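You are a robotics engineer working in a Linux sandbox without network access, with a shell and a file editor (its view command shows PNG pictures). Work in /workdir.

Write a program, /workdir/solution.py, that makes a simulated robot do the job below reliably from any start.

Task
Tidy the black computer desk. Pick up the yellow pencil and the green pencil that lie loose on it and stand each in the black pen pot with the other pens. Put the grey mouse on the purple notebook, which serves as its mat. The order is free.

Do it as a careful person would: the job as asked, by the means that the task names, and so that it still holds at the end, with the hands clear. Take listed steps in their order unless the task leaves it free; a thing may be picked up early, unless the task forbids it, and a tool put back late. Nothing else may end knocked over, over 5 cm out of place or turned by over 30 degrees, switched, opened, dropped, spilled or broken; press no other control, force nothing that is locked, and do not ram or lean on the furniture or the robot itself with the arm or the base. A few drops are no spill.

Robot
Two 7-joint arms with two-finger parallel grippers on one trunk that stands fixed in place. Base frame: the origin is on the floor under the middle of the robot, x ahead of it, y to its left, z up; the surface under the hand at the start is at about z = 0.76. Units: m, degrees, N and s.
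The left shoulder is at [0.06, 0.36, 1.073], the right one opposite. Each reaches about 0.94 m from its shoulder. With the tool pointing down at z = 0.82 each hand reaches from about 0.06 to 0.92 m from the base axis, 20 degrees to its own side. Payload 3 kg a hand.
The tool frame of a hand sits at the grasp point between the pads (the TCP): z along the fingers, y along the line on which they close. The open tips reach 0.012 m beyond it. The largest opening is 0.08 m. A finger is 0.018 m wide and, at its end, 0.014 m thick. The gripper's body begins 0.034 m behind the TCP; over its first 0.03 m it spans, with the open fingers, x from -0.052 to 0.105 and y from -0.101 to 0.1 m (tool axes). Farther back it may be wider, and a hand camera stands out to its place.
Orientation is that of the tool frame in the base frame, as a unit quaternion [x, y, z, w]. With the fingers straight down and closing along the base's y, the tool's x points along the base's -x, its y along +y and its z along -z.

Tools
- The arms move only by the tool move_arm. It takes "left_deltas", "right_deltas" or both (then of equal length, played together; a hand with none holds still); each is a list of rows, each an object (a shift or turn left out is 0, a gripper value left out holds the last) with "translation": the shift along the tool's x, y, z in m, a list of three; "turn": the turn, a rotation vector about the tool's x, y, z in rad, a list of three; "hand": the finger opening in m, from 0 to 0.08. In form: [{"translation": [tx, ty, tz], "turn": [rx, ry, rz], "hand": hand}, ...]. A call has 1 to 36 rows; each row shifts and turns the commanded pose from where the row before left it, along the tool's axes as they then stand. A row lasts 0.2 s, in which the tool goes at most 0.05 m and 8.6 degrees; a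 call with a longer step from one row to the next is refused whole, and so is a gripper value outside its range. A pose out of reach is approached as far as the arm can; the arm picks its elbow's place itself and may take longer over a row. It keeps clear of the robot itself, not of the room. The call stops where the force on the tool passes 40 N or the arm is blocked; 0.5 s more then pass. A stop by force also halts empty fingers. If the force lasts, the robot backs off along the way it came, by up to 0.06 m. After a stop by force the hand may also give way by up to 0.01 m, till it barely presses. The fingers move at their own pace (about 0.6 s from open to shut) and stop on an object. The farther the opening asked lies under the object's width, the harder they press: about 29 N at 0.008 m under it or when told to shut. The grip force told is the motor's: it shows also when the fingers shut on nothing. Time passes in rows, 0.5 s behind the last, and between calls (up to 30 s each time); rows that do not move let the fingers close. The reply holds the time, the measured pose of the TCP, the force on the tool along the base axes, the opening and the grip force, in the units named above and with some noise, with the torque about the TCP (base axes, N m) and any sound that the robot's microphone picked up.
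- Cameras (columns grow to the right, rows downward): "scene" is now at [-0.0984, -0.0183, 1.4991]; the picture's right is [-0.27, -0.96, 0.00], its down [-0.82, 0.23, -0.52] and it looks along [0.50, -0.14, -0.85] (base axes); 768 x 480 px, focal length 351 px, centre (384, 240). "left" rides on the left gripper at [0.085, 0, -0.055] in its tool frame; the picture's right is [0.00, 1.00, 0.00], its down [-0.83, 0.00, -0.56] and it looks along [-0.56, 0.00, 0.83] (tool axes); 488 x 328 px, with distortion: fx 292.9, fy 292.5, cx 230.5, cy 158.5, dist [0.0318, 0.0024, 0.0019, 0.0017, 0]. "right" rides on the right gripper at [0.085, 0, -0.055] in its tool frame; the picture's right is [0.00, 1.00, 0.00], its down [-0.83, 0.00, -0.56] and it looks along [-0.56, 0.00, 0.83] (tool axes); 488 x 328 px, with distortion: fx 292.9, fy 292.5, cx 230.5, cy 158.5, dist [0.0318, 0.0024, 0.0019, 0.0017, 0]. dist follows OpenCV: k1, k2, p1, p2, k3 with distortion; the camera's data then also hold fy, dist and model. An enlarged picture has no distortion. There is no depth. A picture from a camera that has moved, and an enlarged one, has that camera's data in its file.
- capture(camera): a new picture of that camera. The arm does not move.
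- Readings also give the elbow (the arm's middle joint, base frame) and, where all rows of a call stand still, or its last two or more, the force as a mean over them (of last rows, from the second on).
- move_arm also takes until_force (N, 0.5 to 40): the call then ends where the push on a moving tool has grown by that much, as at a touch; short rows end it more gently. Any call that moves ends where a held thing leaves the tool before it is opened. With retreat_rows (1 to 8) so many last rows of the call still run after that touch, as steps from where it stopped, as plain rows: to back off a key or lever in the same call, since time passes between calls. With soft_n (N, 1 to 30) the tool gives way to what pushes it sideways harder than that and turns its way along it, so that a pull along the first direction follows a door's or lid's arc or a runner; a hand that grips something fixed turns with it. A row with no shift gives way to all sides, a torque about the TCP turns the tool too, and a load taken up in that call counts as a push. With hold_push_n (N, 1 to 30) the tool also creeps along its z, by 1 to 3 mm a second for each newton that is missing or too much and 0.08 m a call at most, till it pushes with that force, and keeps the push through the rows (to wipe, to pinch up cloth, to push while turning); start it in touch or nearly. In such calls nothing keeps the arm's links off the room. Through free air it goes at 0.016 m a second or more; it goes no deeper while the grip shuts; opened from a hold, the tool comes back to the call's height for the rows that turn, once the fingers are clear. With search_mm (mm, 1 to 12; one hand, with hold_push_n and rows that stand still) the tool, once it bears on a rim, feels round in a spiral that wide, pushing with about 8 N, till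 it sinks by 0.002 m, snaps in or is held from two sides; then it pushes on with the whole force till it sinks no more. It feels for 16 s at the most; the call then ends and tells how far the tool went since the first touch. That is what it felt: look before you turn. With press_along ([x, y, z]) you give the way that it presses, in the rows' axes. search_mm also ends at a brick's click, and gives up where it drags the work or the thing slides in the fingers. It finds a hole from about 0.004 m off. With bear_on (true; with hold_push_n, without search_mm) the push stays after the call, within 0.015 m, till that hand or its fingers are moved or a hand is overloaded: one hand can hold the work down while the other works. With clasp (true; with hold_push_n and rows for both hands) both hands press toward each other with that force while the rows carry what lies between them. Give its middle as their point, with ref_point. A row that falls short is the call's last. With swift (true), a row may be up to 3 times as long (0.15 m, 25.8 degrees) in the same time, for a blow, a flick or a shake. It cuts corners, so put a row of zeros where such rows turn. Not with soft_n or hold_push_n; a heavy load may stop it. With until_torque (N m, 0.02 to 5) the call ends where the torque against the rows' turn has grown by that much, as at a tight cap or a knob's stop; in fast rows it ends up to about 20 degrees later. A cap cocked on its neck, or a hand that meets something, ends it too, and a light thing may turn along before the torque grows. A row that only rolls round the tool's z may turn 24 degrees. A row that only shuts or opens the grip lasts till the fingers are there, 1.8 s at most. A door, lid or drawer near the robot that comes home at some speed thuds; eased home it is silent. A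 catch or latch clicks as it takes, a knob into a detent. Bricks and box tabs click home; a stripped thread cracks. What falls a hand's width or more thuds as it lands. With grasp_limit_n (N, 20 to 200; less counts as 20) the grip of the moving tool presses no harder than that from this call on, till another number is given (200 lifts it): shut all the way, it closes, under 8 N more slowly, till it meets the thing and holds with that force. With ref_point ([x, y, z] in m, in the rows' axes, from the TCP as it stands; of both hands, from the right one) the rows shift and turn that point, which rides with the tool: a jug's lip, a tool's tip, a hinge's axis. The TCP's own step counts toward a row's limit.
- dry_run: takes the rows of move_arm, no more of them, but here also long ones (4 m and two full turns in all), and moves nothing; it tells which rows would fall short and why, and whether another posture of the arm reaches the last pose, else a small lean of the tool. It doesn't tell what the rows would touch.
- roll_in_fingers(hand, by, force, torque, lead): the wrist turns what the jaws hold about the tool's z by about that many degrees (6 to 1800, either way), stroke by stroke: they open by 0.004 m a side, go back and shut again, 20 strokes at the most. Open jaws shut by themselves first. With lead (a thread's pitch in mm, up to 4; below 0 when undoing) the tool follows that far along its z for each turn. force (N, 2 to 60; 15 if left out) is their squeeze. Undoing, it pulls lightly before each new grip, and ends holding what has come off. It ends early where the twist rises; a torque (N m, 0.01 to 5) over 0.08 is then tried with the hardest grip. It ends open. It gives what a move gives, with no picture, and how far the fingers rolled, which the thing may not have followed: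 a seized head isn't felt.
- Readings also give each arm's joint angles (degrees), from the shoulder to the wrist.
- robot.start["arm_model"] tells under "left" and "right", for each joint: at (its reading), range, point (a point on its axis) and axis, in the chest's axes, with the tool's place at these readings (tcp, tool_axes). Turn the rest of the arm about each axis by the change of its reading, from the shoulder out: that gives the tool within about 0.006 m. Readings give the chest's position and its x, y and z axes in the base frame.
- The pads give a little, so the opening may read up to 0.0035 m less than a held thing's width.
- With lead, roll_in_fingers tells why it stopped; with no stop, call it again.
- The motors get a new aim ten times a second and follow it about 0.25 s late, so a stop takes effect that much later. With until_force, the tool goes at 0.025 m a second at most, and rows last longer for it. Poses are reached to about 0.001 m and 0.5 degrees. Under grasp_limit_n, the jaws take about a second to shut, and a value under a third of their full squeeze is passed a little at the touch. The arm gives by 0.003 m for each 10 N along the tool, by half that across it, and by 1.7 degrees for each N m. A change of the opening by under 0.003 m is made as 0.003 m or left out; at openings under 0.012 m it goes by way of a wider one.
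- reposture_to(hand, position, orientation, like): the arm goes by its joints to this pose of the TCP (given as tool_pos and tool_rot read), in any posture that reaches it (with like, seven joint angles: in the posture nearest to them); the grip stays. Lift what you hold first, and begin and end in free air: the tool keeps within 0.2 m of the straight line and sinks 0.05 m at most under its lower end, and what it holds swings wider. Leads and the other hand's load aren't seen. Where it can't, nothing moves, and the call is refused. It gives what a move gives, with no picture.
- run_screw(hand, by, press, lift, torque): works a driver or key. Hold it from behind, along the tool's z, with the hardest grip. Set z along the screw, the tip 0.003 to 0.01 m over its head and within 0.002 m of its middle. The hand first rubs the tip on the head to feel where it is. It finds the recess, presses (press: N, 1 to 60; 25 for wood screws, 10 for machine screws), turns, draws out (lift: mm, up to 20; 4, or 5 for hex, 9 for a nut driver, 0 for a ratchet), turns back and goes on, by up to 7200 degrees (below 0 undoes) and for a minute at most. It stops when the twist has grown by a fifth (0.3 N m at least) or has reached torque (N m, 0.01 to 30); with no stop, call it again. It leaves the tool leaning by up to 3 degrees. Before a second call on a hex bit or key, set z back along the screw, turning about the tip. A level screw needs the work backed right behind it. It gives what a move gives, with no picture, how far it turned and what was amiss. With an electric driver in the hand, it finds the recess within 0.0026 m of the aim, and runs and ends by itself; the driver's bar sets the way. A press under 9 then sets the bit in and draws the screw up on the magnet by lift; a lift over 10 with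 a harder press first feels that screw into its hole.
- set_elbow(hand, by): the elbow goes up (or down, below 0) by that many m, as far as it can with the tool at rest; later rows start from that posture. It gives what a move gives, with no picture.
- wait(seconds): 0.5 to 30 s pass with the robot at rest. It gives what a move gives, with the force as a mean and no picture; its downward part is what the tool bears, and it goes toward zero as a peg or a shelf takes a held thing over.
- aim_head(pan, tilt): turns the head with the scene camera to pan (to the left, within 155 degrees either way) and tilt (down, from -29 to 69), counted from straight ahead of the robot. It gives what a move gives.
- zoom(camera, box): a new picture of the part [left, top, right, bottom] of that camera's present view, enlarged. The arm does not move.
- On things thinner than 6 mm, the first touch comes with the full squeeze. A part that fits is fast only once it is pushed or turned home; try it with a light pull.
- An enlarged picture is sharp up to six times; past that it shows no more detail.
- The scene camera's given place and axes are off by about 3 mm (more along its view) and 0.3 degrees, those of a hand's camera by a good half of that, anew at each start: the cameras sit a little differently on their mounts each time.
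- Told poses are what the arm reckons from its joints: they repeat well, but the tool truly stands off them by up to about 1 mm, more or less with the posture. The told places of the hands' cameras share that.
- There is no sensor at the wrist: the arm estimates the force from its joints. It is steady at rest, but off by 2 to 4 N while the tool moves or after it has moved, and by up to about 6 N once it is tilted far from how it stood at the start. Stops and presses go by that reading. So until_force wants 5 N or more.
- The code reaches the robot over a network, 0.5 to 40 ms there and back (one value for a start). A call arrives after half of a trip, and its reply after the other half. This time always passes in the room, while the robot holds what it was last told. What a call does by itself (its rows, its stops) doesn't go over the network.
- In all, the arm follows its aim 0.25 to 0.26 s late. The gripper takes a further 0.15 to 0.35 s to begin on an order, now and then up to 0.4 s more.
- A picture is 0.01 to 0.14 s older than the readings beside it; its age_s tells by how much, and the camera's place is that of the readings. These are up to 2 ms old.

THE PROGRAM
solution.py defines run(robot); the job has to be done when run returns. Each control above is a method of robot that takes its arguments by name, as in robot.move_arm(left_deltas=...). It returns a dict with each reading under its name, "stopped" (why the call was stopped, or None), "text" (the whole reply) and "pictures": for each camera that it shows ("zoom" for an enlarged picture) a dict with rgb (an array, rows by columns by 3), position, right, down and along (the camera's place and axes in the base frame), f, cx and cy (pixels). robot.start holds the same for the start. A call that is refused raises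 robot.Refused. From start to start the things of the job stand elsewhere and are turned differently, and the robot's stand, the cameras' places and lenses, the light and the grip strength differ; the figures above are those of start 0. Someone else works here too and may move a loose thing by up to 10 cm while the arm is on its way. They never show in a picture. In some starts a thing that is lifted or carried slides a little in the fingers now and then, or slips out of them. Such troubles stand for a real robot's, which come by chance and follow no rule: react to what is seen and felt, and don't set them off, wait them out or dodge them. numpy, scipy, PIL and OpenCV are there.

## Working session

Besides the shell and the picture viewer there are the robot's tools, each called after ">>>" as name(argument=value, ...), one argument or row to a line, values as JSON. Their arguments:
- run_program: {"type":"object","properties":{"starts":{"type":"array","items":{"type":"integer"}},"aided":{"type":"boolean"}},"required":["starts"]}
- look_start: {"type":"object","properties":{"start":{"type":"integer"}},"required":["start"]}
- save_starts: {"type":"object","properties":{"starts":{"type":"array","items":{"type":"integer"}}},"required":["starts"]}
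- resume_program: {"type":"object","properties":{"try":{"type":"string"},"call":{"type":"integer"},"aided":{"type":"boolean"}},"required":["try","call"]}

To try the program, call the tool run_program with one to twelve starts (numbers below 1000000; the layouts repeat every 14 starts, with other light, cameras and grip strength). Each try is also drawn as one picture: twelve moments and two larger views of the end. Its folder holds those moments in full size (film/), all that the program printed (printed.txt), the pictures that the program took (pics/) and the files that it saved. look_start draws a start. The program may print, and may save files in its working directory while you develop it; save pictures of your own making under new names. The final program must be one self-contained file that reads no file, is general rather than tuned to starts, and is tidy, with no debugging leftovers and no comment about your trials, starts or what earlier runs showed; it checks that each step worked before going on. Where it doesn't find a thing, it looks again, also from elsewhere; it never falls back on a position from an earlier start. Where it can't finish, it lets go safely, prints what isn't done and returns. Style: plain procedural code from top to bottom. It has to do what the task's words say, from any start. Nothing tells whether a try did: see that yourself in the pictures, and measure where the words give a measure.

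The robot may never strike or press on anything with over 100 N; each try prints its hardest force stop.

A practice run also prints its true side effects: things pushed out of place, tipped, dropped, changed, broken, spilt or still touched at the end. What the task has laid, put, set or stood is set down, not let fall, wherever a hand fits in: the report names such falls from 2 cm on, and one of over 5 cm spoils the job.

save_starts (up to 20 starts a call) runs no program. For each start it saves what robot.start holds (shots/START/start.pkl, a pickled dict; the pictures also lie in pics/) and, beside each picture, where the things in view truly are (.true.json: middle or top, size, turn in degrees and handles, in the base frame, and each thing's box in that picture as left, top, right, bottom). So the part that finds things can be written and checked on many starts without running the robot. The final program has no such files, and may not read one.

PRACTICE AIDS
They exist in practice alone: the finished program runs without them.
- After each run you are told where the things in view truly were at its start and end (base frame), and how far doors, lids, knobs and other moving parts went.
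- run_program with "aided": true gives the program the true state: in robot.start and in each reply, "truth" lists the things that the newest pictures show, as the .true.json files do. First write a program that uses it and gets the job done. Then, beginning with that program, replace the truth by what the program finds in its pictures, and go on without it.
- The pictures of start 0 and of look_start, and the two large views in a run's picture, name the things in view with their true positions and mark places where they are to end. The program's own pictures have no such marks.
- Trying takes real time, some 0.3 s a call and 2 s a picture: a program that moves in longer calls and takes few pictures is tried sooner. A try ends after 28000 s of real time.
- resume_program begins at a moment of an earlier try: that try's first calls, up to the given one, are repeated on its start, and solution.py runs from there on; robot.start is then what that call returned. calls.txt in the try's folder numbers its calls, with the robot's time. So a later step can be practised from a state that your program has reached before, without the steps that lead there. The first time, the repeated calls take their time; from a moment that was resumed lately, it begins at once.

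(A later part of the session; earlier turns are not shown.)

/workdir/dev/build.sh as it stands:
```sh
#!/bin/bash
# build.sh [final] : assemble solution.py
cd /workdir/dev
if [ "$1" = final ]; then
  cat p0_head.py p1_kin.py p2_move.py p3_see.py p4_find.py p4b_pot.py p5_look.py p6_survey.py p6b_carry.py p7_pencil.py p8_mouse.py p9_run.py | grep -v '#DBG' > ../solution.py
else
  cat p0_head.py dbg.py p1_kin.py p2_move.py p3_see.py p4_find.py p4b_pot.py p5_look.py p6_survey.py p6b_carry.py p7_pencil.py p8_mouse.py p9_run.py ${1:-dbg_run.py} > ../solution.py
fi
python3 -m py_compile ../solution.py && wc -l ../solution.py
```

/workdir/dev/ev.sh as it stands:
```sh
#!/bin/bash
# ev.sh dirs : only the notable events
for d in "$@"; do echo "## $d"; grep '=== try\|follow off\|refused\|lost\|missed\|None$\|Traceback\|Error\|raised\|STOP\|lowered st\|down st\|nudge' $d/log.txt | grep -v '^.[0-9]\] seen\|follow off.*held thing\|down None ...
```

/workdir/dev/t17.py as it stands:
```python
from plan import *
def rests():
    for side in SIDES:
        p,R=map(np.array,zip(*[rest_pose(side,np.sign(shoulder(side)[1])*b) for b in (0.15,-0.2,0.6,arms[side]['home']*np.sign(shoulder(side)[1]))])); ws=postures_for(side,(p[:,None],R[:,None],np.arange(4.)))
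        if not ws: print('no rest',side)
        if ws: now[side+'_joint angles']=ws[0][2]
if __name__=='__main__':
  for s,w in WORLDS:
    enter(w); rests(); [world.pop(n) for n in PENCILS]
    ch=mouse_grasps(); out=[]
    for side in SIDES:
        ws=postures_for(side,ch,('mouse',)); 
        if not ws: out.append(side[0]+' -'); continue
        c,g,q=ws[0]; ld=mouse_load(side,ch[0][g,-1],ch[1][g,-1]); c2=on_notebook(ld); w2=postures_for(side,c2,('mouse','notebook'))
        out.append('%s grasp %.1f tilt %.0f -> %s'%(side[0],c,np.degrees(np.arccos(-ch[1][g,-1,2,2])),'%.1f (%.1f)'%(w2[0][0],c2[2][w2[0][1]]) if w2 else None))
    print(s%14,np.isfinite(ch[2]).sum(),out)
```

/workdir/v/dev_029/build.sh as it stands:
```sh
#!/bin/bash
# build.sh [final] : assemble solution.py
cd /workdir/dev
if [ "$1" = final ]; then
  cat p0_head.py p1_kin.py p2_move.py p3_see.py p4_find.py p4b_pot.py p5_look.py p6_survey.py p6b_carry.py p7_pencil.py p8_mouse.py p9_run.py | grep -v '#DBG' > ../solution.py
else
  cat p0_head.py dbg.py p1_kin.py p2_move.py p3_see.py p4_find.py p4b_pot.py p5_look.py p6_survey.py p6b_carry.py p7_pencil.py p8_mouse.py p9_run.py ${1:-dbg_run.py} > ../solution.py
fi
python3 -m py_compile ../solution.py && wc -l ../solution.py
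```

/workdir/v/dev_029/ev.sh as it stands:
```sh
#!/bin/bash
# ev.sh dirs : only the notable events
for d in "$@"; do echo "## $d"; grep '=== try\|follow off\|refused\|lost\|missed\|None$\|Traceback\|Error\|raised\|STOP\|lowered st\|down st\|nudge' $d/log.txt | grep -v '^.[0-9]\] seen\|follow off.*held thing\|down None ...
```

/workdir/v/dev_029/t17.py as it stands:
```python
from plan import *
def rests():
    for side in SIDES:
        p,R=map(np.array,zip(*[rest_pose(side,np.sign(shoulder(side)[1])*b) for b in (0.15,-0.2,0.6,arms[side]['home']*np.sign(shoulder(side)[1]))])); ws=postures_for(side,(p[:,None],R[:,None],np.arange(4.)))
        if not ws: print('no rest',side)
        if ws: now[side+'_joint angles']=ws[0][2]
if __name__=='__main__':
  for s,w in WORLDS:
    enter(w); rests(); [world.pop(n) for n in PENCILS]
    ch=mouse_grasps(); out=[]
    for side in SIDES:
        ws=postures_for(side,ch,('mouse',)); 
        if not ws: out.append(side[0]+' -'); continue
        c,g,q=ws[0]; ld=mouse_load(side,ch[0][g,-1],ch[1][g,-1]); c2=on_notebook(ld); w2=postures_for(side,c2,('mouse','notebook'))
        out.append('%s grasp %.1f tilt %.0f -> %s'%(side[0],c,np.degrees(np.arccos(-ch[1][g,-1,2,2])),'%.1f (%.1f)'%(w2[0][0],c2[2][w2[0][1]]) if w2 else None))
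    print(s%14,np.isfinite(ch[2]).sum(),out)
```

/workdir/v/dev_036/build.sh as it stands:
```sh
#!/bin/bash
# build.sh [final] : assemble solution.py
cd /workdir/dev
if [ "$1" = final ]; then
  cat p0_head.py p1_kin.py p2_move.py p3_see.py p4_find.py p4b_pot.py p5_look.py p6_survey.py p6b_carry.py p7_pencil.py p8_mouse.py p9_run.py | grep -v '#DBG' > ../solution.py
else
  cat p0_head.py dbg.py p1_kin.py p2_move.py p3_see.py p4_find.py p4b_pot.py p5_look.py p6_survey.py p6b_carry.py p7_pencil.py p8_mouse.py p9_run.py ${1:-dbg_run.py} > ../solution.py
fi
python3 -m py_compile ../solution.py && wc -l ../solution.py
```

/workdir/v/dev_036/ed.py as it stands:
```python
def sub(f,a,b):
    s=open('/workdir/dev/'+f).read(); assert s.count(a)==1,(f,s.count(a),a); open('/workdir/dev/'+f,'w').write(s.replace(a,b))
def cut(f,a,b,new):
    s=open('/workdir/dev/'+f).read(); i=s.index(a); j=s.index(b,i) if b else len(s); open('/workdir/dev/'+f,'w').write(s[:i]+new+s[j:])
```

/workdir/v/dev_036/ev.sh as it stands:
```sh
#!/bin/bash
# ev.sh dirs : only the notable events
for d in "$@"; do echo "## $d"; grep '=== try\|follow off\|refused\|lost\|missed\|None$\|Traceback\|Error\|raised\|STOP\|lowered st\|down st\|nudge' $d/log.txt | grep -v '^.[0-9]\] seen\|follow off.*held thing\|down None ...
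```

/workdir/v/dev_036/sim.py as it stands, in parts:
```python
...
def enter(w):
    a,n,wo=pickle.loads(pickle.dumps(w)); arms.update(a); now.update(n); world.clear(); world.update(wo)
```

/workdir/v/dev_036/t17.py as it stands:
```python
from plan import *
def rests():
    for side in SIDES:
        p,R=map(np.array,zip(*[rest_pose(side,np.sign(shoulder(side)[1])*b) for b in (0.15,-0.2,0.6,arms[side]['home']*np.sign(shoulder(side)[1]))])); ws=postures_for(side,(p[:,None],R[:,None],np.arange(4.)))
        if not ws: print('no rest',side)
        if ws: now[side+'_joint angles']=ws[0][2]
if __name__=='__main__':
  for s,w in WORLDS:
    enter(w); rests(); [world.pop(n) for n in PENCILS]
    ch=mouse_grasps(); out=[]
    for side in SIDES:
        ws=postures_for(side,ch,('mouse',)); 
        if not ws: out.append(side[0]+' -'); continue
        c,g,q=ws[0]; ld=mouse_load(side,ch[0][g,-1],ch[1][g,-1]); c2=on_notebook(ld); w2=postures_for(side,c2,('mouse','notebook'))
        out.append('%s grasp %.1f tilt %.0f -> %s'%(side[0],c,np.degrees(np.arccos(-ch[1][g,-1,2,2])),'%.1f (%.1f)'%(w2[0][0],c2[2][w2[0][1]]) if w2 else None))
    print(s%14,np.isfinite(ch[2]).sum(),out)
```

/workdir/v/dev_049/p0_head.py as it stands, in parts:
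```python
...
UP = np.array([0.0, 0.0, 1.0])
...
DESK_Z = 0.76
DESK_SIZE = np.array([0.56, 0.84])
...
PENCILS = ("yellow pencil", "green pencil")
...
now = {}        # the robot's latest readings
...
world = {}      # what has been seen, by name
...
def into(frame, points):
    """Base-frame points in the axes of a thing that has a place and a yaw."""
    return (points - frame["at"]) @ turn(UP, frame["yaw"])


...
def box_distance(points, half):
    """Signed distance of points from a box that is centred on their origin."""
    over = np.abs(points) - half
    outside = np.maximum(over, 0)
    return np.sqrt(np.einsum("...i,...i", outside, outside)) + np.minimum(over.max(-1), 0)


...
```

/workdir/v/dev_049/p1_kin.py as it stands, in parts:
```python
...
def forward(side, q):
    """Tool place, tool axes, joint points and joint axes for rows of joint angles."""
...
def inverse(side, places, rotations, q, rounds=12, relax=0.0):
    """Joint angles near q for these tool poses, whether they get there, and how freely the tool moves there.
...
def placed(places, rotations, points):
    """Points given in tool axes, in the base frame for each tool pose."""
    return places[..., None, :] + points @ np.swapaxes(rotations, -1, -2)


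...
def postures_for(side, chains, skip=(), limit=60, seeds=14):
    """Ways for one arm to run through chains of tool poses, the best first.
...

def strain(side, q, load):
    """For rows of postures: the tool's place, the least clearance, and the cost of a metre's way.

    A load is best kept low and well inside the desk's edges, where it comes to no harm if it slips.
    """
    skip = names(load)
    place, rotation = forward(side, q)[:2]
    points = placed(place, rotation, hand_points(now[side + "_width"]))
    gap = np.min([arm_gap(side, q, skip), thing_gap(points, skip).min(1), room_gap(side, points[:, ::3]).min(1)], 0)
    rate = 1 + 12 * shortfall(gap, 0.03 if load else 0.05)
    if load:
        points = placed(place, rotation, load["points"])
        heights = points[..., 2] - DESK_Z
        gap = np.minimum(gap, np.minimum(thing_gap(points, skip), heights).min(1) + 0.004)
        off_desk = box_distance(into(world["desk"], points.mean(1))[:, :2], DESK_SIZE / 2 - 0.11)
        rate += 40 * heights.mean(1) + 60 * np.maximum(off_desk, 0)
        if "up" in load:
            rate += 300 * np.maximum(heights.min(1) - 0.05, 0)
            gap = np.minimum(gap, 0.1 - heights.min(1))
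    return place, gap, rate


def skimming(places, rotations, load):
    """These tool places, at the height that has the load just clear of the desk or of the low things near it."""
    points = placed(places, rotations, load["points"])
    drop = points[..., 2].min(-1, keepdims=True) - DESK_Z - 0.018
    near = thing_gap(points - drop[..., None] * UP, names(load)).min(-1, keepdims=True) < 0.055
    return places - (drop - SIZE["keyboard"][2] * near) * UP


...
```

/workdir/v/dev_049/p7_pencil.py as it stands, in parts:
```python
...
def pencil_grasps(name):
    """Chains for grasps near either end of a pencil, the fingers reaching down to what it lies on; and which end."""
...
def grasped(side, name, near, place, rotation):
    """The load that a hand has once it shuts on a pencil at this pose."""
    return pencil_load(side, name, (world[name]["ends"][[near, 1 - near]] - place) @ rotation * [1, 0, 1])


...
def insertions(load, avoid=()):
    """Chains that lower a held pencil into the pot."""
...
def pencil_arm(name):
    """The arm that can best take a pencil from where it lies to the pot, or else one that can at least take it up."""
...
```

```bash
cd /workdir; dev/build.sh
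```

```text
2047 ../solution.py
```

>>> run_program(
  starts=[135,136,137,138,140,141,142,143,144,145,146,147],
  aided=true,
)

```text
start 135: the program ran to its end; ended at 326 s after 215 calls; force stops 0; side effects: none; picture: runs/050_start135/film.png
truly, at the start (base frame, m): pencil middle [0.361, -0.263, 0.764], turned 90.0 degrees; pen pot middle [0.61, -0.152, 0.809], turned -180.0 degrees; pencil middle [0.641, 0.272, 0.764], turned 163.0 degrees; computer mouse middle [0.61, -0.445, 0.779], turned 133.0 degrees; notebook middle [0.698, 0.042, 0.766], turned 106.0 degrees; pen middle [0.582, -0.151, 0.835], turned 1.0 degrees; pen middle [0.623, -0.177, 0.835], turned 116.0 degrees; pen middle [0.595, -0.128, 0.835], turned -61.0 degrees; marker pen middle [0.626, -0.154, 0.831], turned -74.0 degrees; keyboard middle [0.48, -0.092, 0.773], turned -90.0 degrees
truly, at the end (base frame, m): pencil middle [0.585, -0.163, 0.843], turned -16.0 degrees; pen pot middle [0.61, -0.152, 0.809], turned 180.0 degrees; pencil middle [0.592, -0.139, 0.84], turned -46.0 degrees; computer mouse middle [0.655, 0.038, 0.792], turned 8.0 degrees; notebook middle [0.698, 0.042, 0.766], turned 106.0 degrees
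All done.

start 136: the program ran to its end; ended at 417 s after 266 calls; force stops 0; side effects: none; picture: runs/050_start136/film.png
truly, at the start (base frame, m): pencil middle [0.375, -0.2, 0.764], turned -90.0 degrees; pen pot middle [0.609, -0.28, 0.809], turned -16.0 degrees; pencil middle [0.538, 0.197, 0.764], turned 23.0 degrees; computer mouse middle [0.634, -0.479, 0.779], turned 116.0 degrees; notebook middle [0.812, 0.098, 0.766], turned 90.0 degrees; pen middle [0.617, -0.307, 0.835], turned 104.0 degrees; pen middle [0.603, -0.253, 0.835], turned -80.0 degrees; marker pen middle [0.594, -0.273, 0.831], turned 91.0 degrees; pen middle [0.636, -0.288, 0.835], turned 166.0 degrees; keyboard middle [0.48, -0.15, 0.773], turned -90.0 degrees
truly, at the end (base frame, m): pencil middle [0.587, -0.302, 0.849], turned 33.0 degrees; pen pot middle [0.609, -0.28, 0.809], turned -16.0 degrees; pencil middle [0.613, -0.254, 0.843], turned -65.0 degrees; computer mouse middle [0.811, 0.103, 0.792], turned -109.0 degrees; notebook middle [0.812, 0.098, 0.766], turned 90.0 degrees
All done.

start 137: the program ran to its end; ended at 471 s after 303 calls; force stops 0; side effects: none; picture: runs/050_start137/film.png
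truly, at the start (base frame, m): pencil middle [0.325, -0.207, 0.764], turned -90.0 degrees; pen pot middle [0.594, -0.078, 0.809], turned -143.0 degrees; pencil middle [0.539, 0.155, 0.764], turned -91.0 degrees; computer mouse middle [0.589, -0.462, 0.779], turned 88.0 degrees; notebook middle [0.68, 0.195, 0.766], turned -26.0 degrees; pen middle [0.567, -0.068, 0.835], turned -23.0 degrees; marker pen middle [0.608, -0.07, 0.831], turned -36.0 degrees; pen middle [0.62, -0.09, 0.835], turned 153.0 degrees; pen middle [0.571, -0.094, 0.835], turned 39.0 degrees; keyboard middle [0.43, -0.157, 0.773], turned -90.0 degrees
truly, at the end (base frame, m): pencil middle [0.573, -0.06, 0.845], turned -10.0 degrees; pen pot middle [0.594, -0.078, 0.809], turned -143.0 degrees; pencil middle [0.597, -0.109, 0.849], turned 111.0 degrees; computer mouse middle [0.685, 0.193, 0.792], turned 93.0 degrees; notebook middle [0.68, 0.195, 0.766], turned -26.0 degrees
All done.

start 138: the program ran to its end; ended at 339 s after 234 calls; force stops 0; side effects: none; picture: runs/050_start138/film.png
truly, at the start (base frame, m): pencil middle [0.373, -0.062, 0.764], turned -82.0 degrees; pen pot middle [0.663, -0.102, 0.809], turned 160.0 degrees; pencil middle [0.47, 0.237, 0.764], turned 180.0 degrees; computer mouse middle [0.43, -0.532, 0.779], turned 170.0 degrees; notebook middle [0.75, 0.162, 0.766], turned 95.0 degrees; pen middle [0.667, -0.13, 0.835], turned 96.0 degrees; pen middle [0.657, -0.074, 0.835], turned -80.0 degrees; pen middle [0.637, -0.092, 0.835], turned -18.0 degrees; marker pen middle [0.678, -0.11, 0.831], turned -94.0 degrees; keyboard middle [0.48, -0.023, 0.773], turned -90.0 degrees
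truly, at the end (base frame, m): pencil middle [0.637, -0.119, 0.849], turned 34.0 degrees; pen pot middle [0.663, -0.102, 0.809], turned 160.0 degrees; pencil middle [0.667, -0.079, 0.838], turned -49.0 degrees; computer mouse middle [0.749, 0.164, 0.792], turned -85.0 degrees; notebook middle [0.75, 0.162, 0.766], turned 95.0 degrees
All done.

start 140: the program ran to its end; ended at 422 s after 280 calls; force stops 1, the hardest at 51 N; side effects: none; picture: runs/050_start140/film.png
truly, at the start (base frame, m): pencil middle [0.339, 0.008, 0.764], turned 87.0 degrees; pen pot middle [0.559, -0.318, 0.809], turned 8.0 degrees; pencil middle [0.575, 0.171, 0.764], turned -78.0 degrees; computer mouse middle [0.406, -0.498, 0.779], turned -103.0 degrees; notebook middle [0.747, 0.091, 0.766], turned -97.0 degrees; pen middle [0.542, -0.296, 0.835], turned -48.0 degrees; marker pen middle [0.545, -0.313, 0.832], turned -114.0 degrees; pen middle [0.549, -0.327, 0.824], turned -22.0 degrees; pen middle [0.557, -0.298, 0.83], turned -41.0 degrees; keyboard middle [0.43, -0.056, 0.773], turned -90.0 degrees
truly, at the end (base frame, m): pencil middle [0.568, -0.299, 0.838], turned -69.0 degrees; pen pot middle [0.559, -0.319, 0.809], turned 8.0 degrees; pencil middle [0.553, -0.338, 0.838], turned 57.0 degrees; computer mouse middle [0.703, 0.109, 0.792], turned 22.0 degrees; notebook middle [0.747, 0.091, 0.766], turned -97.0 degrees
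All done.

start 141: the program ran to its end; ended at 370 s after 249 calls; force stops 0; side effects: none; picture: runs/050_start141/film.png
truly, at the start (base frame, m): pencil middle [0.325, -0.084, 0.764], turned -90.0 degrees; pen pot middle [0.56, -0.094, 0.809], turned 180.0 degrees; pencil middle [0.365, 0.263, 0.764], turned 177.0 degrees; computer mouse middle [0.555, -0.41, 0.779], turned 115.0 degrees; notebook middle [0.699, 0.194, 0.766], turned -68.0 degrees; pen middle [0.573, -0.119, 0.835], turned 116.0 degrees; pen middle [0.532, -0.093, 0.835], turned 2.0 degrees; marker pen middle [0.577, -0.096, 0.831], turned -73.0 degrees; pen middle [0.545, -0.07, 0.835], turned -60.0 degrees
truly, at the end (base frame, m): pencil middle [0.54, -0.118, 0.85], turned 33.0 degrees; pen pot middle [0.56, -0.094, 0.809], turned -180.0 degrees; pencil middle [0.543, -0.081, 0.839], turned -46.0 degrees; computer mouse middle [0.681, 0.185, 0.792], turned 131.0 degrees; notebook middle [0.699, 0.194, 0.766], turned -68.0 degrees
All done.

start 142: the program ran to its end; ended at 453 s after 274 calls; force stops 0; side effects: none; picture: runs/050_start142/film.png
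truly, at the start (base frame, m): pencil middle [0.275, -0.127, 0.764], turned -90.0 degrees; pen pot middle [0.529, -0.043, 0.809], turned -17.0 degrees; pencil middle [0.35, 0.273, 0.764], turned 67.0 degrees; computer mouse middle [0.367, -0.388, 0.779], turned -12.0 degrees; notebook middle [0.618, 0.228, 0.766], turned -130.0 degrees; pen middle [0.537, -0.071, 0.835], turned 103.0 degrees; pen middle [0.556, -0.052, 0.835], turned 165.0 degrees; marker pen middle [0.514, -0.036, 0.831], turned 90.0 degrees; pen middle [0.523, -0.015, 0.835], turned -81.0 degrees; keyboard middle [0.38, -0.077, 0.773], turned -90.0 degrees
truly, at the end (base frame, m): pencil middle [0.505, -0.063, 0.849], turned 19.0 degrees; pen pot middle [0.529, -0.043, 0.809], turned -17.0 degrees; pencil middle [0.522, -0.057, 0.835], turned 62.0 degrees; computer mouse middle [0.612, 0.212, 0.792], turned 51.0 degrees; notebook middle [0.611, 0.214, 0.766], turned -130.0 degrees
All done.

start 143: the program ran to its end; ended at 320 s after 216 calls; force stops 0; side effects: none; picture: runs/050_start143/film.png
truly, at the start (base frame, m): pencil middle [0.372, 0.056, 0.764], turned 83.0 degrees; pen pot middle [0.61, -0.074, 0.809], turned 76.0 degrees; pencil middle [0.544, 0.39, 0.764], turned 5.0 degrees; computer mouse middle [0.458, -0.315, 0.779], turned -164.0 degrees; notebook middle [0.783, 0.289, 0.766], turned -124.0 degrees; pen middle [0.61, -0.083, 0.823], turned 150.0 degrees; marker pen middle [0.627, -0.079, 0.83], turned -155.0 degrees; pen middle [0.601, -0.076, 0.823], turned 61.0 degrees; pen middle [0.608, -0.063, 0.823], turned -16.0 degrees; keyboard middle [0.48, 0.073, 0.773], turned -90.0 degrees
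truly, at the end (base frame, m): pencil middle [0.605, -0.047, 0.844], turned -46.0 degrees; pen pot middle [0.61, -0.074, 0.809], turned 76.0 degrees; pencil middle [0.611, -0.094, 0.837], turned -51.0 degrees; computer mouse middle [0.781, 0.288, 0.792], turned -104.0 degrees; notebook middle [0.783, 0.289, 0.766], turned -124.0 degrees
All done.

start 144: the program ran to its end; ended at 426 s after 297 calls; force stops 0; side effects: none; picture: runs/050_start144/film.png
truly, at the start (base frame, m): pencil middle [0.275, -0.073, 0.764], turned -99.0 degrees; pen pot middle [0.506, -0.109, 0.809], turned 101.0 degrees; pencil middle [0.432, 0.353, 0.764], turned 70.0 degrees; computer mouse middle [0.447, -0.31, 0.779], turned -116.0 degrees; notebook middle [0.59, 0.142, 0.766], turned -16.0 degrees; pen middle [0.484, -0.127, 0.835], turned 37.0 degrees; pen middle [0.527, -0.09, 0.835], turned -139.0 degrees; marker pen middle [0.507, -0.126, 0.831], turned -153.0 degrees; pen middle [0.502, -0.081, 0.835], turned -77.0 degrees; keyboard middle [0.38, -0.004, 0.773], turned -90.0 degrees
truly, at the end (base frame, m): pencil middle [0.488, -0.113, 0.837], turned -140.0 degrees; pen pot middle [0.506, -0.109, 0.809], turned 101.0 degrees; pencil middle [0.515, -0.131, 0.838], turned 63.0 degrees; computer mouse middle [0.582, 0.165, 0.792], turned 167.0 degrees; notebook middle [0.59, 0.142, 0.766], turned -16.0 degrees
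All done.

start 145: the program ran to its end; ended at 346 s after 240 calls; force stops 0; side effects: none; picture: runs/050_start145/film.png
truly, at the start (base frame, m): pencil middle [0.344, -0.479, 0.764], turned 55.0 degrees; pen pot middle [0.462, -0.684, 0.809], turned 135.0 degrees; pencil middle [0.68, -0.416, 0.764], turned -29.0 degrees; notebook middle [0.698, -0.689, 0.766], turned 34.0 degrees; pen middle [0.443, -0.663, 0.835], turned -43.0 degrees; pen middle [0.468, -0.656, 0.835], turned -105.0 degrees; keyboard middle [0.412, -0.549, 0.773], turned -135.0 degrees; pen middle [0.454, -0.711, 0.835], turned 71.0 degrees; marker pen middle [0.472, -0.697, 0.831], turned -118.0 degrees
truly, at the end (base frame, m): pencil middle [0.434, -0.697, 0.849], turned -141.0 degrees; pen pot middle [0.462, -0.684, 0.809], turned 135.0 degrees; pencil middle [0.459, -0.652, 0.849], turned -124.0 degrees; computer mouse middle [0.699, -0.684, 0.792], turned 155.0 degrees; notebook middle [0.698, -0.689, 0.766], turned 34.0 degrees
All done.

start 146: the program ran to its end; ended at 412 s after 276 calls; force stops 0; side effects: none; picture: runs/050_start146/film.png
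truly, at the start (base frame, m): pencil middle [0.325, -0.132, 0.764], turned -90.0 degrees; pen pot middle [0.559, -0.228, 0.809], turned 76.0 degrees; pencil middle [0.509, 0.214, 0.764], turned -137.0 degrees; computer mouse middle [0.561, -0.432, 0.779], turned -150.0 degrees; notebook middle [0.756, 0.2, 0.766], turned -46.0 degrees; pen middle [0.532, -0.235, 0.835], turned 12.0 degrees; pen middle [0.586, -0.219, 0.835], turned -164.0 degrees; pen middle [0.567, -0.201, 0.835], turned -102.0 degrees; marker pen middle [0.553, -0.244, 0.831], turned -177.0 degrees; keyboard middle [0.43, -0.082, 0.773], turned -90.0 degrees
truly, at the end (base frame, m): pencil middle [0.529, -0.227, 0.848], turned 31.0 degrees; pen pot middle [0.559, -0.228, 0.809], turned 76.0 degrees; pencil middle [0.55, -0.216, 0.835], turned -48.0 degrees; computer mouse middle [0.756, 0.198, 0.792], turned -45.0 degrees; notebook middle [0.756, 0.2, 0.766], turned -46.0 degrees
All done.

start 147: the program ran to its end; ended at 586 s after 417 calls; force stops 1, the hardest at 40 N; side effects: none; picture: runs/050_start147/film.png
truly, at the start (base frame, m): pencil middle [0.325, -0.178, 0.764], turned -90.0 degrees; pen pot middle [0.56, -0.188, 0.809], turned -180.0 degrees; pencil middle [0.329, 0.134, 0.764], turned -80.0 degrees; computer mouse middle [0.58, -0.488, 0.779], turned 180.0 degrees; notebook middle [0.65, 0.071, 0.766], turned -100.0 degrees; pen middle [0.573, -0.213, 0.835], turned 116.0 degrees; pen middle [0.532, -0.187, 0.835], turned 1.0 degrees; pen middle [0.545, -0.164, 0.835], turned -61.0 degrees; keyboard middle [0.43, -0.128, 0.773], turned -90.0 degrees; marker pen middle [0.576, -0.19, 0.831], turned -74.0 degrees
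truly, at the end (base frame, m): pencil middle [0.228, -0.206, 0.649], turned -105.0 degrees; pen pot middle [0.56, -0.188, 0.809], turned -180.0 degrees; pencil middle [0.542, -0.214, 0.849], turned 41.0 degrees; computer mouse middle [0.63, 0.072, 0.792], turned 59.0 degrees; notebook middle [0.65, 0.071, 0.766], turned -100.0 degrees
Not done: the yellow pencil is not in the pot.
```

```bash
cd /workdir; cp v/final_049.py solution.py; W=60 dev/ev.sh runs/050_*; for d in runs/050_*; do echo -n "$d "; grep 'seen mouse' $d/log.txt | tail -1; done
```

```text
## runs/050_start135

[13] === try yellow
[126] === try green
[218] === try mouse
## runs/050_start136

[13] === try yellow
[123] === try green
[235] === try mouse
## runs/050_start137

[13] === try yellow
[142] === try green
[273] === try mouse [344] STOP call r held thing left the tool; the commanded po
[346] === try mouse
## runs/050_start138

[14] === try yellow
[135] === try green
[232] === try mouse
## runs/050_start140

[14] === try yellow
[138] === try green [154] seen green None [159] raised [0 0]
[243] === try mouse [307] STOP call stopped in row 5 (right hand): the force on [307] missed mouse 0.0
[310] === try mouse [369] refused [-74. -10. 105. 152. 2. 45. -0.] it found
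## runs/050_start141

[12] === try yellow
[125] === try green
[239] === try mouse
## runs/050_start142

[13] === try yellow
[125] === try green
[224] === try mouse [286] STOP call l held thing left the tool; the commanded po
[288] === try mouse
## runs/050_start143
 [10] seen green None
[15] === try yellow
[129] === try green
[229] === try mouse
## runs/050_start144

[13] === try yellow
[121] === try green
[240] === try mouse x2 [373] STOP call l held thing left the tool; the commanded po
[375] === try mouse
## runs/050_start145
 [16] seen notebook None x3
[35] === try yellow
[142] === try green [158] seen green None
[248] === try mouse [252] seen notebook None
## runs/050_start146

[14] === try yellow
[130] === try green
[250] === try mouse
## runs/050_start147

[12] === try yellow [47] seen yellow None [67] STOP call stopped in row 26 (right hand): the force on [81] lost yellow [ 0.326 -0.217 0.819] [82] STOP call r held thing left the tool; the commanded pos
[107] === try yellow [142] seen yellow None x7
[173] === try green
[288] === try mouse
[388] === try yellow [427] seen yellow None x7
[458] === try yellow [468] seen yellow None x7
[501] === try yellow [510] seen yellow None x7
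[541] === try yellow [550] seen yellow None
runs/050_start135 [315] seen mouse [0.654 0.043 0.773] 1.18 err [-1  5] yaw -1 tilt 0
runs/050_start136 [407] seen mouse [0.81  0.102 0.773] 1.14 err [-1 -1] yaw 0 tilt 0
runs/050_start137 [458] seen mouse [0.683 0.195 0.773] 1.15 err [-2  2] yaw -0 tilt 0
runs/050_start138 [326] seen mouse [0.749 0.163 0.773] 1.16 err [ 0 -1] yaw -3 tilt 0
runs/050_start140 [410] seen mouse [0.702 0.106 0.773] 1.18 err [-1 -3] yaw -0 tilt 0
runs/050_start141 [357] seen mouse [0.679 0.185 0.773] 1.18 err [-2  0] yaw -1 tilt 0
runs/050_start142 [448] seen mouse [0.612 0.215 0.773] 1.16 err [0 3] yaw 1 tilt 0
runs/050_start143 [314] seen mouse [0.783 0.288 0.773] 1.15 err [2 0] yaw 1 tilt 0
runs/050_start144 [421] seen mouse [0.582 0.165 0.773] 1.18 err [0 0] yaw -2 tilt 0
runs/050_start145 [336] seen mouse [ 0.698 -0.685  0.773] 1.09 err [-1 -1] yaw 1 tilt 0
runs/050_start146 [407] seen mouse [0.756 0.198 0.773] 1.18 err [0 0] yaw -1 tilt 0
runs/050_start147 [388] seen mouse [0.63  0.071 0.773] 1.18 err [ 0 -1] yaw -1 tilt 0
```

```bash
cd /workdir; awk -F'[][]' '$2>=40 && $2<=110' runs/050_start147/log.txt | grep -v ring | cut -c1-330; echo; awk -F'[][]' '$2>=285 && $2<=335' runs/050_start140/log.txt | cut -c1-330; grep refused runs/050_start140/log.txt | cut -c1-400; awk '$2>=55 && $2<=86' runs/050_start147/calls.txt | tr '\n' ';'; echo;  awk '$2>=295 && $2<=312' runs/050_start140/calls.txt | tr '\n' ';'
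```

```text
[43] pic 9 right 
[43] seen yellow pencil [ 0.325 -0.188  0.764] 0 err [  0 -10   0] yaw 180 tilt 0
[43] lies 0.0005 0.0381
[43] path right [(np.float64(2.3), 0, 1)]
[47] pic 10 right 
[47] seen yellow pencil None
[48] path right [(np.float64(1.7), 0, 4)]
[52] pic 11 right 
[52] seen yellow pencil [ 0.328 -0.249  0.764] 0 err [ 1 -1  0] yaw 0 tilt 0
[52] lies 0.0015 0.0348
[52] path right [(np.float64(3.8), 0, 5)]
[61] pic 12 right 
[61] seen yellow pencil [ 0.328 -0.249  0.764] 0 err [ 1 -1  0] yaw -0 tilt 0
[61] grasp 2 0 1.03 0.6 0.6
[67] STOP call stopped in row 26 (right hand): the force on the tool passed its limit at 40 N (the readings are from after the stop); the commanded pose is now the m [array([0.386, 0.409, 1.263]), array([ 0.328, -0.174,  0.774])]
[67] touch 6 stopped in row 26 (right hand): the force on the tool passed its limit at 40 N (the readings are from after the stop); the command [0.3 0.8 1.5] [1.2, 0.4, 0.0]
[69] shut 0.0067 35.1
[70] path right [(np.float64(11.3), 0, 17), (np.float64(12.0), 1, 17), (np.float64(11.3), 2, 17), (np.float64(15.5), 3, 19), (np.float64(13.0), 4, 20), (np.float64(13.5), 5, 17)]
[81] lost yellow pencil [ 0.326 -0.217  0.819]
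[81] path right [(np.float64(3.9), 0, 5)]
[82] STOP call stopped (right hand): the held thing left the tool; the commanded pose is now the measured one [array([0.386, 0.409, 1.263]), array([ 0.326, -0.217,  0.819])]
[84] follow off [ 92. -31. -67. 161. -49.  48. -25.] [112.9 -31.3 -97.9 160.5 -53.   44.2 -16.7] stopped (right hand): the held thing left the tool; the commanded pose is now the measured one
[84] path right [(np.float64(3.8), 0, 5)]
[90] pic 13 right 
[90] path right [(np.float64(1.5), 0, 1)]
[92] pic 14 right 
[92] path right [(np.float64(1.7), 0, 2)]
[96] pic 15 right 
[96] path right [(np.float64(3.9), 0, 9)]
[107] pic 16 right 
[107] seen white [ 0.574 -0.191  0.831] 0.83 err [-2 -1  0] yaw -163 tilt 90
[107] seen blue [ 0.534 -0.189  0.834] 0.79 err [ 2 -2 -1] yaw 179 tilt 97
[107] seen red [ 0.544 -0.162  0.834] 0.52 err [-1  2 -1] yaw 171 tilt 83
[107] seen black [ 0.575 -0.214  0.834] 0.62 err [ 2 -1 -1] yaw 164 tilt 91
[107] seen yellow pencil [ 0.565 -0.185  0.843] 0.0 err [337  21 194] yaw -174 tilt 54
[107] seen green pencil [ 0.528 -0.195  0.851] 0.0 err [300  11 202] yaw -133 tilt 54
[107] seen pot [ 0.561 -0.188  0.76 ] 0 err [1 0] yaw -180 tilt 0
[107] mount right [ 0.5 -0.4  0.6]
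[107] === try yellow pencil
[107] path right [(np.float64(2.6), 0, 7)]

[294] pic 35 right 
[294] wheel 0.2
[294] seen mouse [ 0.404 -0.499  0.76 ] 1.15 err [-2 -1] yaw -1 tilt 0
[294] path right [(np.float64(6.0), 0, 1)]
[299] pic 36 right 
[299] mouse there 0.71
[302] down [-0.  1.  1.]
[304] shut 0.0624 37.8
[307] STOP call stopped in row 5 (right hand): the force on the tool passed its limit at 51 N (the readings are from after the stop); the commanded pose is now the me [array([0.386, 0.409, 1.263]), array([ 0.396, -0.496,  0.812])]
[307] missed mouse 0.0
[310] === try mouse
[310] path right [(np.float64(0.2), 0, 1)]
[312] mouse plan [(100, 'left', np.float64(6.1)), (np.float64(7.2), 'right', np.float64(3.7))] 6.1 left
[312] path right [(np.float64(6.4), 0, 8)]
[369] refused [-74. -10. 105. 152.   2.  45.  -0.] it found no way there; nothing moved
45 55.6 s reposture_to;46 56.8 s reposture_to;47 58.0 s reposture_to;48 59.2 s reposture_to;49 60.9 s move_arm;50 60.9 s capture;51 61.7 s move_arm;52 67.4 s move_arm;53 68.7 s move_arm;54 70.2 s move_arm;55 79.0 s reposture_to;56 79.9 s reposture_to;57 80.8 s reposture_to;58 81.9 s reposture_to;59 83.9 s wait;60 85.0 s reposture_to;
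197 296.9 s reposture_to;198 299.0 s move_arm;199 299.0 s capture;200 302.2 s move_arm;201 303.7 s move_arm;202 306.6 s move_arm;203 308.6 s move_arm;204 309.9 s move_arm;205 311.7 s reposture_to;
```

```bash
cd /workdir; cat dev/t16.py | cut -c1-220; cat > dev/t78.py <<'E'
from t17 import *
import sys
def study(verbose):
    tot=[]
    for s,w in WORLDS:
        enter(w); rests(); name=PENCILS[0]
        if name not in world: continue
        side=pencil_arm(name); ch,near=pencil_grasps(name); W=postures_for(side,ch,(name,))
        if not W: continue
        c,g,q=W[0]; ld=grasped(side,name,near[g],ch[0][g,-1],ch[1][g,-1])
        q=inverse(side,ch[0][g,-1:]+0.02*UP,ch[1][g,-1:],q[None],20)[0][0]; now[side+'_joint angles']=q; now[side+'_width']=0.007
        W=postures_for(side,insertions(ld),(name,))
        if not W: continue
        t=time.time(); pl=G['plan_path'](side,W[0][2],ld); t=time.time()-t
        if not pl: print(s%14,'none'); continue
        p,R=forward(side,np.vstack([q,pl[1]]))[:2]; P=placed(p,R,ld['points'])
        inside=-box_distance(into(world['desk'],P.mean(1))[:,:2],DESK_SIZE/2); h=P[...,2].mean(1)-DESK_Z
        tot.append(((inside[1:]<0.06).sum(),len(pl[1])))
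        if verbose: print(s%14,side[0],'%.1f %.1fs'%(pl[0],t),' '.join('%d/%d'%(100*a,100*b) for a,b in zip(inside,h)))
    print(np.sum(tot,0))
study(1)
E
python3 dev/t78.py
```

```text
from t17 import *
import time
class Fake:
    class Refused(Exception): pass
    def reposture_to(self,hand,position,like,orientation):
        self.path.append(like); return {hand+'_joint angles':like,hand+'_tool_pos':position,hand+'_tool_rot':orientation,'stopped':None}
def put(side,q):
    p,R=forward(side,q[None])[:2]; now[side+'_joint angles']=q; now[side+'_tool_pos']=p[0]; now[side+'_tool_rot']=Rotation.from_matrix(R[0]).as_quat()
def carry(side,ld,ch,g,q,target,skip):
    put(side,inverse(side,ch[0][g,-1:]+0.02*UP,ch[1][g,-1:],q[None])[0][0]); now[side+'_width']=ld['width']
    F=Fake(); F.path=[joints(side)]; t=time.time(); c2=target(); way=go_to(F,side,c2,ld,skip); t=time.time()-t
    if way is None: return 'NOWAY',None
    pl,R=forward(side,np.array(F.path))[:2]; pts=placed(pl,R,ld['points']); PATHS.append(pts.mean(1))
    return '%s %.0fs c%.1f %s'%(side[0],t,c2[2][way],' '.join('%d'%(100*(z-DESK_Z)+.5) for z in pts[...,2].min(1))),way
ims=[]
for s,w in [WORLDS[int(i)] for i in sys.argv[1:]]:
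    enter(w); out=[]; PATHS=[]
    for name in PENCILS:
        rests(); side=pencil_arm(name); ch,near=pencil_grasps(name); _,g,q=postures_for(side,ch,(name,))[0]; ld=grasped(side,name,near[g],ch[0][g,-1],ch[1][g,-1])
        out.append(carry(side,ld,ch,g,q,lambda:insertions(ld),(name,))[0]); world.pop(name)
    for _ in range(3):
        rests(); t=time.time(); side,onward,relay,fin=mouse_plan(4); t=time.time()-t; ch=mouse_grasps(onward=onward); ws=postures_for(side,ch,('mouse',))
        if not ws: out.append('NOGRASP'); break
        _,g,q=ws[0]; ld=mouse_load(side,ch[0][g,-1],ch[1][g,-1]); put(side,q)
        direct=least_cost(side,on_notebook(ld),('mouse','notebook'))<relay+2
        o,way=carry(side,ld,ch,g,q,(lambda:on_notebook(ld)) if direct else (lambda:on_free_desk(ld,fin,world['notebook']['at'])),('mouse','notebook') if direct else ('mouse',))
        out.append('M(%.0fs,%.0f) '%(t,grid(*FIRM_GRIPS)[g,2])+o)
        if direct or way is None: break
        note_left(ld)
    print(s%14,' | '.join(out),flush=True); enter(w); ims.append(draw(s%14,PATHS))
tile(ims,4,'v/show%s.png'%sys.argv[1],0.95)
0 l 8.7 1.3s 2/2 3/4 5/4 9/6 12/7 15/9 17/11 20/13 22/14 21/17 21/19 21/22 20/23 20/23 21/24 21/24 22/24 24/25 26/26 27/26
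1 r 8.1 1.0s 2/2 2/4 2/4 2/4 2/5 2/5 1/6 2/6 6/7 9/8 10/9 11/10 13/15 16/19 17/22 21/26 21/28 23/28
2 l 34.6 1.4s 2/2 3/4 8/5 11/6 14/8 14/6 12/6 9/6 10/7 9/8 11/8 9/9 9/12 6/10 4/15 7/18 10/23 16/25 25/28
3 l 7.9 1.0s 2/2 4/4 6/5 9/5 9/6 10/6 11/7 11/8 11/9 12/9 12/10 12/11 14/11 15/17 16/22 18/26 18/28 22/28
4 l 8.3 0.9s 2/2 4/5 4/5 4/6 5/7 7/8 8/9 9/10 10/11 10/11 11/12 11/12 11/15 12/20 12/25 17/26
5 none
6 none
7 r 9.5 1.2s 2/2 0/4 0/4 0/4 0/4 1/5 0/5 0/6 0/7 1/9 1/12 3/13 7/17 9/18 11/21 15/24 20/28 23/28
8 r 9.3 1.2s 1/2 1/4 1/4 1/4 1/4 1/5 0/5 0/6 0/7 1/7 2/8 3/9 4/10 6/11 8/13 12/16 17/22 22/28 23/28
9 r 9.2 1.3s 1/2 1/4 2/4 4/5 4/5 4/5 5/6 5/7 4/7 5/8 9/9 10/10 11/11 12/11 14/17 15/22 17/27 23/28
10 none
11 r 29.9 1.5s 1/2 0/4 3/5 4/6 5/8 6/9 8/9 5/7 6/8 11/9 11/9 13/10 19/11 17/11 16/12 15/12 15/12 18/13 27/28
12 none
[ 53 156]
```

```bash
cd /workdir; cat > dev/t79.py <<'E'
from t17 import *
import sys,os
cv2.setNumThreads(1)
src=open('dev/p1_kin.py').read(); i=src.index('def strain'); j=src.index('def skimming')
def study(verbose):
    tot=[]
    for s,w in WORLDS:
      for name in PENCILS:
        enter(w); G['rng']=np.random.default_rng(s); rests()
        if name not in world: continue
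        if name==PENCILS[1]: world.pop(PENCILS[0],None)
        side=pencil_arm(name); ch,near=pencil_grasps(name); W=postures_for(side,ch,(name,))
        if not W: continue
        c,g,q=W[0]; ld=grasped(side,name,near[g],ch[0][g,-1],ch[1][g,-1])
        q=inverse(side,ch[0][g,-1:]+0.02*UP,ch[1][g,-1:],q[None],20)[0][0]; now[side+'_joint angles']=q; now[side+'_width']=0.007
        path=[]
        G['follow']=lambda r,sd,p,l=None: path.append(p) or True
        if G['go_to'](None,side,insertions(ld),ld,(name,)) is None: print(s%14,'none'); continue
        p,R=forward(side,np.vstack([q,path[0]]))[:2]; P=placed(p,R,ld['points'])
        inside=-box_distance(into(world['desk'],P.mean(1))[:,:2],DESK_SIZE/2); h=P[...,2].mean(1)-DESK_Z
        tot.append(((inside[1:]<0.035).sum(),(inside[1:]<0.06).sum(),(h>0.12).sum(),len(path[0])))
        if verbose and tot[-1][1]>1: print(s%14,name[0],side[0],' '.join('%d/%d'%(100*a,100*b) for a,b in zip(inside,h)))
    print('<3.5cm, <6cm, high, all',np.sum(tot,0),flush=True)
k=float(sys.argv[1])
exec(src[i:j].replace('60 * np.maximum(off_desk, 0)','60 * np.maximum(off_desk, 0) + %g * np.maximum(off_desk - 0.055, 0)'%k),G)
study(1)
E
export OMP_NUM_THREADS=1 OPENBLAS_NUM_THREADS=1; (python3 dev/t79.py 0 > v/k0.txt &  python3 dev/t79.py 400 > v/k400.txt; wait); cat v/k0.txt v/k400.txt
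```

```text
0 y l 2/2 2/4 5/5 9/5 10/6 11/7 11/8 12/8 13/9 13/10 13/11 13/11 14/11 15/11 15/12 17/18 18/22 18/27 26/26
1 y r 2/2 2/4 2/4 3/5 3/5 4/6 5/6 7/6 9/8 10/8 11/9 11/10 11/11 12/11 14/16 16/21 18/27 23/28
2 y l 2/2 2/4 3/4 4/5 6/5 7/6 9/6 10/7 11/8 12/8 13/10 15/11 17/14 19/16 22/20 23/24 24/27 27/27 26/28
4 y l 2/2 2/2 3/5 4/5 3/6 3/6 4/8 5/8 6/9 8/10 9/10 11/11 12/13 13/17 14/22 16/27 20/27
6 y l 3/2 3/4 5/4 6/5 8/5 10/6 11/7 12/7 13/7 13/8 15/9 15/12 15/15 15/19 16/21 17/22 19/23 22/28 25/28
7 y r 2/2 0/3 1/4 1/4 1/5 1/5 1/6 3/6 5/7 7/8 8/9 10/10 10/10 12/15 13/19 16/25 17/27 23/28
7 g r 2/2 4/4 8/4 10/4 11/5 11/5 10/6 10/6 7/6 5/7 4/8 2/9 1/9 3/11 3/11 7/16 11/21 13/24 15/27 17/27 23/28
8 y r 1/2 1/4 1/4 1/4 1/5 0/5 0/6 0/6 0/7 1/8 2/8 2/9 5/10 6/11 8/13 12/19 15/23 19/27 23/28
10 y r 1/2 0/4 2/5 1/5 0/4 0/5 3/5 4/6 5/6 7/5 9/6 10/6 10/7 13/11 14/15 17/20 19/23 20/27 21/28
11 y r 1/2 1/4 4/5 7/5 7/5 7/6 10/7 11/7 10/8 11/9 11/10 11/10 11/11 13/14 13/18 15/20 18/24 22/28 27/28
12 y r 1/2 1/2 4/5 6/5 8/6 8/6 8/7 8/8 7/8 7/10 8/9 9/10 10/11 11/11 13/12 17/15 18/19 20/22 23/27 27/28
<3.5cm, <6cm, high, all [ 38  62 192 490]
0 y l 2/2 3/4 5/4 10/6 12/8 14/10 17/14 18/16 19/18 19/20 20/21 20/22 20/23 20/23 21/24 21/24 22/24 24/25 26/26 27/26
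1 y r 2/2 2/4 4/4 4/4 5/5 6/6 7/6 8/7 9/7 11/8 11/9 11/10 11/11 12/11 14/16 16/21 18/27 23/28
2 y l 2/2 3/4 5/4 5/5 8/5 10/6 11/6 12/7 12/8 13/8 14/9 15/11 16/13 19/16 21/19 23/22 26/28 27/27 26/28
7 y r 2/2 3/6 4/6 4/5 5/5 7/5 9/6 10/6 12/7 12/7 13/7 14/9 14/10 17/16 19/20 22/26 22/28 23/28
7 g r 2/2 4/4 5/4 8/4 10/5 11/5 12/5 11/6 11/7 11/8 10/11 10/13 11/15 12/16 13/19 13/20 14/22 15/23 16/26 19/28 23/28
8 y r 1/2 2/4 5/5 7/5 8/6 7/6 7/7 6/8 6/7 5/7 6/10 5/10 6/11 6/11 8/13 11/16 15/22 17/27 20/28 25/28
10 y r 1/2 1/4 5/5 8/6 9/5 10/4 10/5 11/5 11/6 11/7 11/8 11/10 12/16 12/17 12/19 12/21 15/24 17/28 21/28
11 y r 1/2 2/4 5/5 7/5 8/6 10/6 11/7 10/7 11/8 11/9 11/10 11/10 11/11 13/14 13/18 15/20 18/24 22/28 27/28
12 y r 1/2 3/4 5/5 7/5 8/6 8/6 8/7 8/8 7/8 7/10 8/9 9/10 10/11 11/11 13/12 17/15 18/19 20/22 23/27 27/28
12 g l 1/2 1/3 5/4 8/5 11/5 12/6 12/6 13/7 13/7 14/8 15/9 15/10 16/10 16/11 17/11 17/12 18/16 20/19 21/24 23/28 26/28
<3.5cm, <6cm, high, all [  7  34 204 492]
```

```bash
cd /workdir/dev; python3 - <<'E'
from ed import *
sub('p1_kin.py','60 * np.maximum(off_desk, 0)','60 * np.maximum(off_desk, 0) + 400 * np.maximum(off_desk - 0.055, 0)')
E
cd ..; export OMP_NUM_THREADS=1 OPENBLAS_NUM_THREADS=1; (python3 dev/t16.py 0 1 2 3 4 5 6 > v/a.txt 2>&1 & python3 dev/t16.py 7 8 9 10 11 12 > v/b.txt 2>&1; wait); cat v/a.txt v/b.txt | cut -c1-420; dev/build.sh final; awk 'length>120' solution.py; diff v/final_049.py solution.py
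```

```text
0 l 7s c6.1 2 4 4 6 7 9 12 13 15 16 18 20 22 23 23 22 20 19 19 18 | r 8s c5.0 2 3 3 6 7 8 9 11 12 13 13 17 19 22 22 23 23 22 20 20 18 | M(13s,0) r 7s c1.1 2 2 2 2 4 4 4 5 4 5 5 5 4 5 4 4 4 4 4 3 3 | M(13s,0) l 2s c0.5 2 2 3 4 4 4 3 4 4 4 4
1 r 8s c1.4 2 4 6 5 4 4 4 4 5 4 4 4 4 4 10 16 22 19 | r 8s c1.4 2 3 4 4 6 6 7 7 6 5 4 4 4 8 11 14 16 16 18 19 19 | M(16s,-0) r 7s c3.9 2 3 4 4 5 5 5 4 4 4 4 4 4 4 5 4 4 4 4 4 4
2 l 6s c1.7 2 4 4 4 4 4 4 3 4 4 5 7 9 12 16 19 21 23 19 | r 9s c3.8 2 3 4 4 4 4 3 3 2 3 4 4 4 4 4 4 8 13 16 19 18 | M(20s,-0) l 7s c0.0 2 2 4 4 4 4 4 4 5 5 4 4 4 5 4 5 4 4 4 4 4
3 l 8s c8.3 2 4 4 4 4 4 4 4 4 4 4 4 8 10 13 15 19 19 | l 10s c8.3 2 3 3 4 4 4 4 4 4 4 4 4 4 6 8 11 12 13 15 20 19 | M(12s,0) l 8s c0.0 2 2 3 3 5 4 5 4 4 4 4 4 5 4 4 3 4 4 3 4 4
4 l 8s c3.1 2 4 4 4 4 4 4 4 4 4 4 4 5 9 14 19 19 | r 8s c2.3 2 3 3 2 2 2 3 4 5 4 4 4 4 4 7 10 12 14 16 19 18 | M(5s,1) l 9s c4.0 2 3 4 4 4 5 4 4 5 4 4 4 4 4 4 4 4 4 4 4 4
5 r 8s c1.2 2 4 4 4 4 4 4 4 4 4 4 4 4 6 10 12 14 19 20 19 | r 9s c1.3 2 4 4 3 2 3 3 4 4 4 4 4 5 7 6 7 10 13 17 20 19 | M(9s,1) r 7s c1.3 2 2 4 4 4 4 4 5 5 6 6 4 4 5 4 4 4 4 4 4 4
6 l 9s c1.0 2 4 4 4 4 4 4 4 4 4 3 4 7 11 16 18 20 21 19 | l 9s c1.0 2 3 4 4 4 4 4 4 4 4 4 4 4 4 4 4 6 10 16 21 19 | M(14s,-0) r 11s c1.1 2 2 2 2 2 3 5 6 6 5 4 4 4 4 4 4 5 4 4 3 3 | M(15s,0) l 3s c0.0 2 2 3 3 4 3 4 4 4 4
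7 r 7s c1.3 2 5 5 4 4 4 4 4 4 4 5 8 12 13 14 16 19 19 | r 8s c1.3 2 4 4 4 4 4 4 4 4 4 4 7 9 11 13 14 15 18 19 20 19 | M(18s,1) r 7s c0.0 2 2 2 2 3 3 4 5 4 4 4 6 4 4 4 4 4 4 4 4 4
8 r 9s c1.0 2 4 4 4 4 4 7 9 9 10 10 11 13 16 18 19 21 20 19 | r 8s c1.0 2 4 4 4 4 3 3 3 3 4 4 5 5 6 6 8 12 15 18 19 19 | M(17s,1) r 7s c0.5 2 4 4 5 4 4 4 4 4 4 4 5 5 5 4 4 3 4 4 4 4
9 r 7s c1.3 2 4 4 4 4 4 4 3 3 4 4 4 5 7 10 13 19 19 | l 3s c1.8 2 3 4 5 6 8 9 13 18 21 25 26 26 28 27 24 21 19 20 20 19 | M(11s,-0) r 8s c2.7 2 3 4 4 5 5 5 4 4 4 4 4 4 4 5 4 4 4 4 4 4
10 r 9s c3.2 2 4 4 6 6 6 6 4 4 4 5 8 11 14 15 17 21 20 19 | r 8s c3.2 2 2 2 1 2 3 2 1 2 3 4 4 6 7 10 11 13 16 18 20 19 | M(14s,-0) r 8s c0.9 2 3 2 3 5 4 4 4 4 4 4 5 4 5 4 4 4 4 4 4 3 | M(15s,-0) l 4s c0.0 2 2 3 3 3 3 3 4 4 4 4
11 r 9s c2.1 2 5 4 4 4 4 4 4 4 4 4 4 4 4 7 11 15 20 19 | r 9s c2.1 2 2 3 4 3 2 2 4 4 4 4 4 4 5 6 8 13 18 20 20 19 | M(19s,-0) r 8s c0.5 2 2 2 3 4 4 4 5 4 4 4 4 4 4 4 4 4 4 4 4 4
12 r 9s c2.4 2 4 4 4 4 4 4 4 4 4 4 4 4 4 4 7 12 16 19 19 | r 9s c1.8 2 4 4 4 5 6 4 4 4 4 4 4 4 6 7 9 11 13 16 20 19 | M(17s,1) r 8s c0.0 2 2 2 2 3 3 3 4 4 5 4 5 4 4 4 4 3 4 4 4 4
1970 ../solution.py
390c390
<         rate += 40 * heights.mean(1) + 60 * np.maximum(off_desk, 0)
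---
>         rate += 40 * heights.mean(1) + 60 * np.maximum(off_desk, 0) + 400 * np.maximum(off_desk - 0.055, 0)
```

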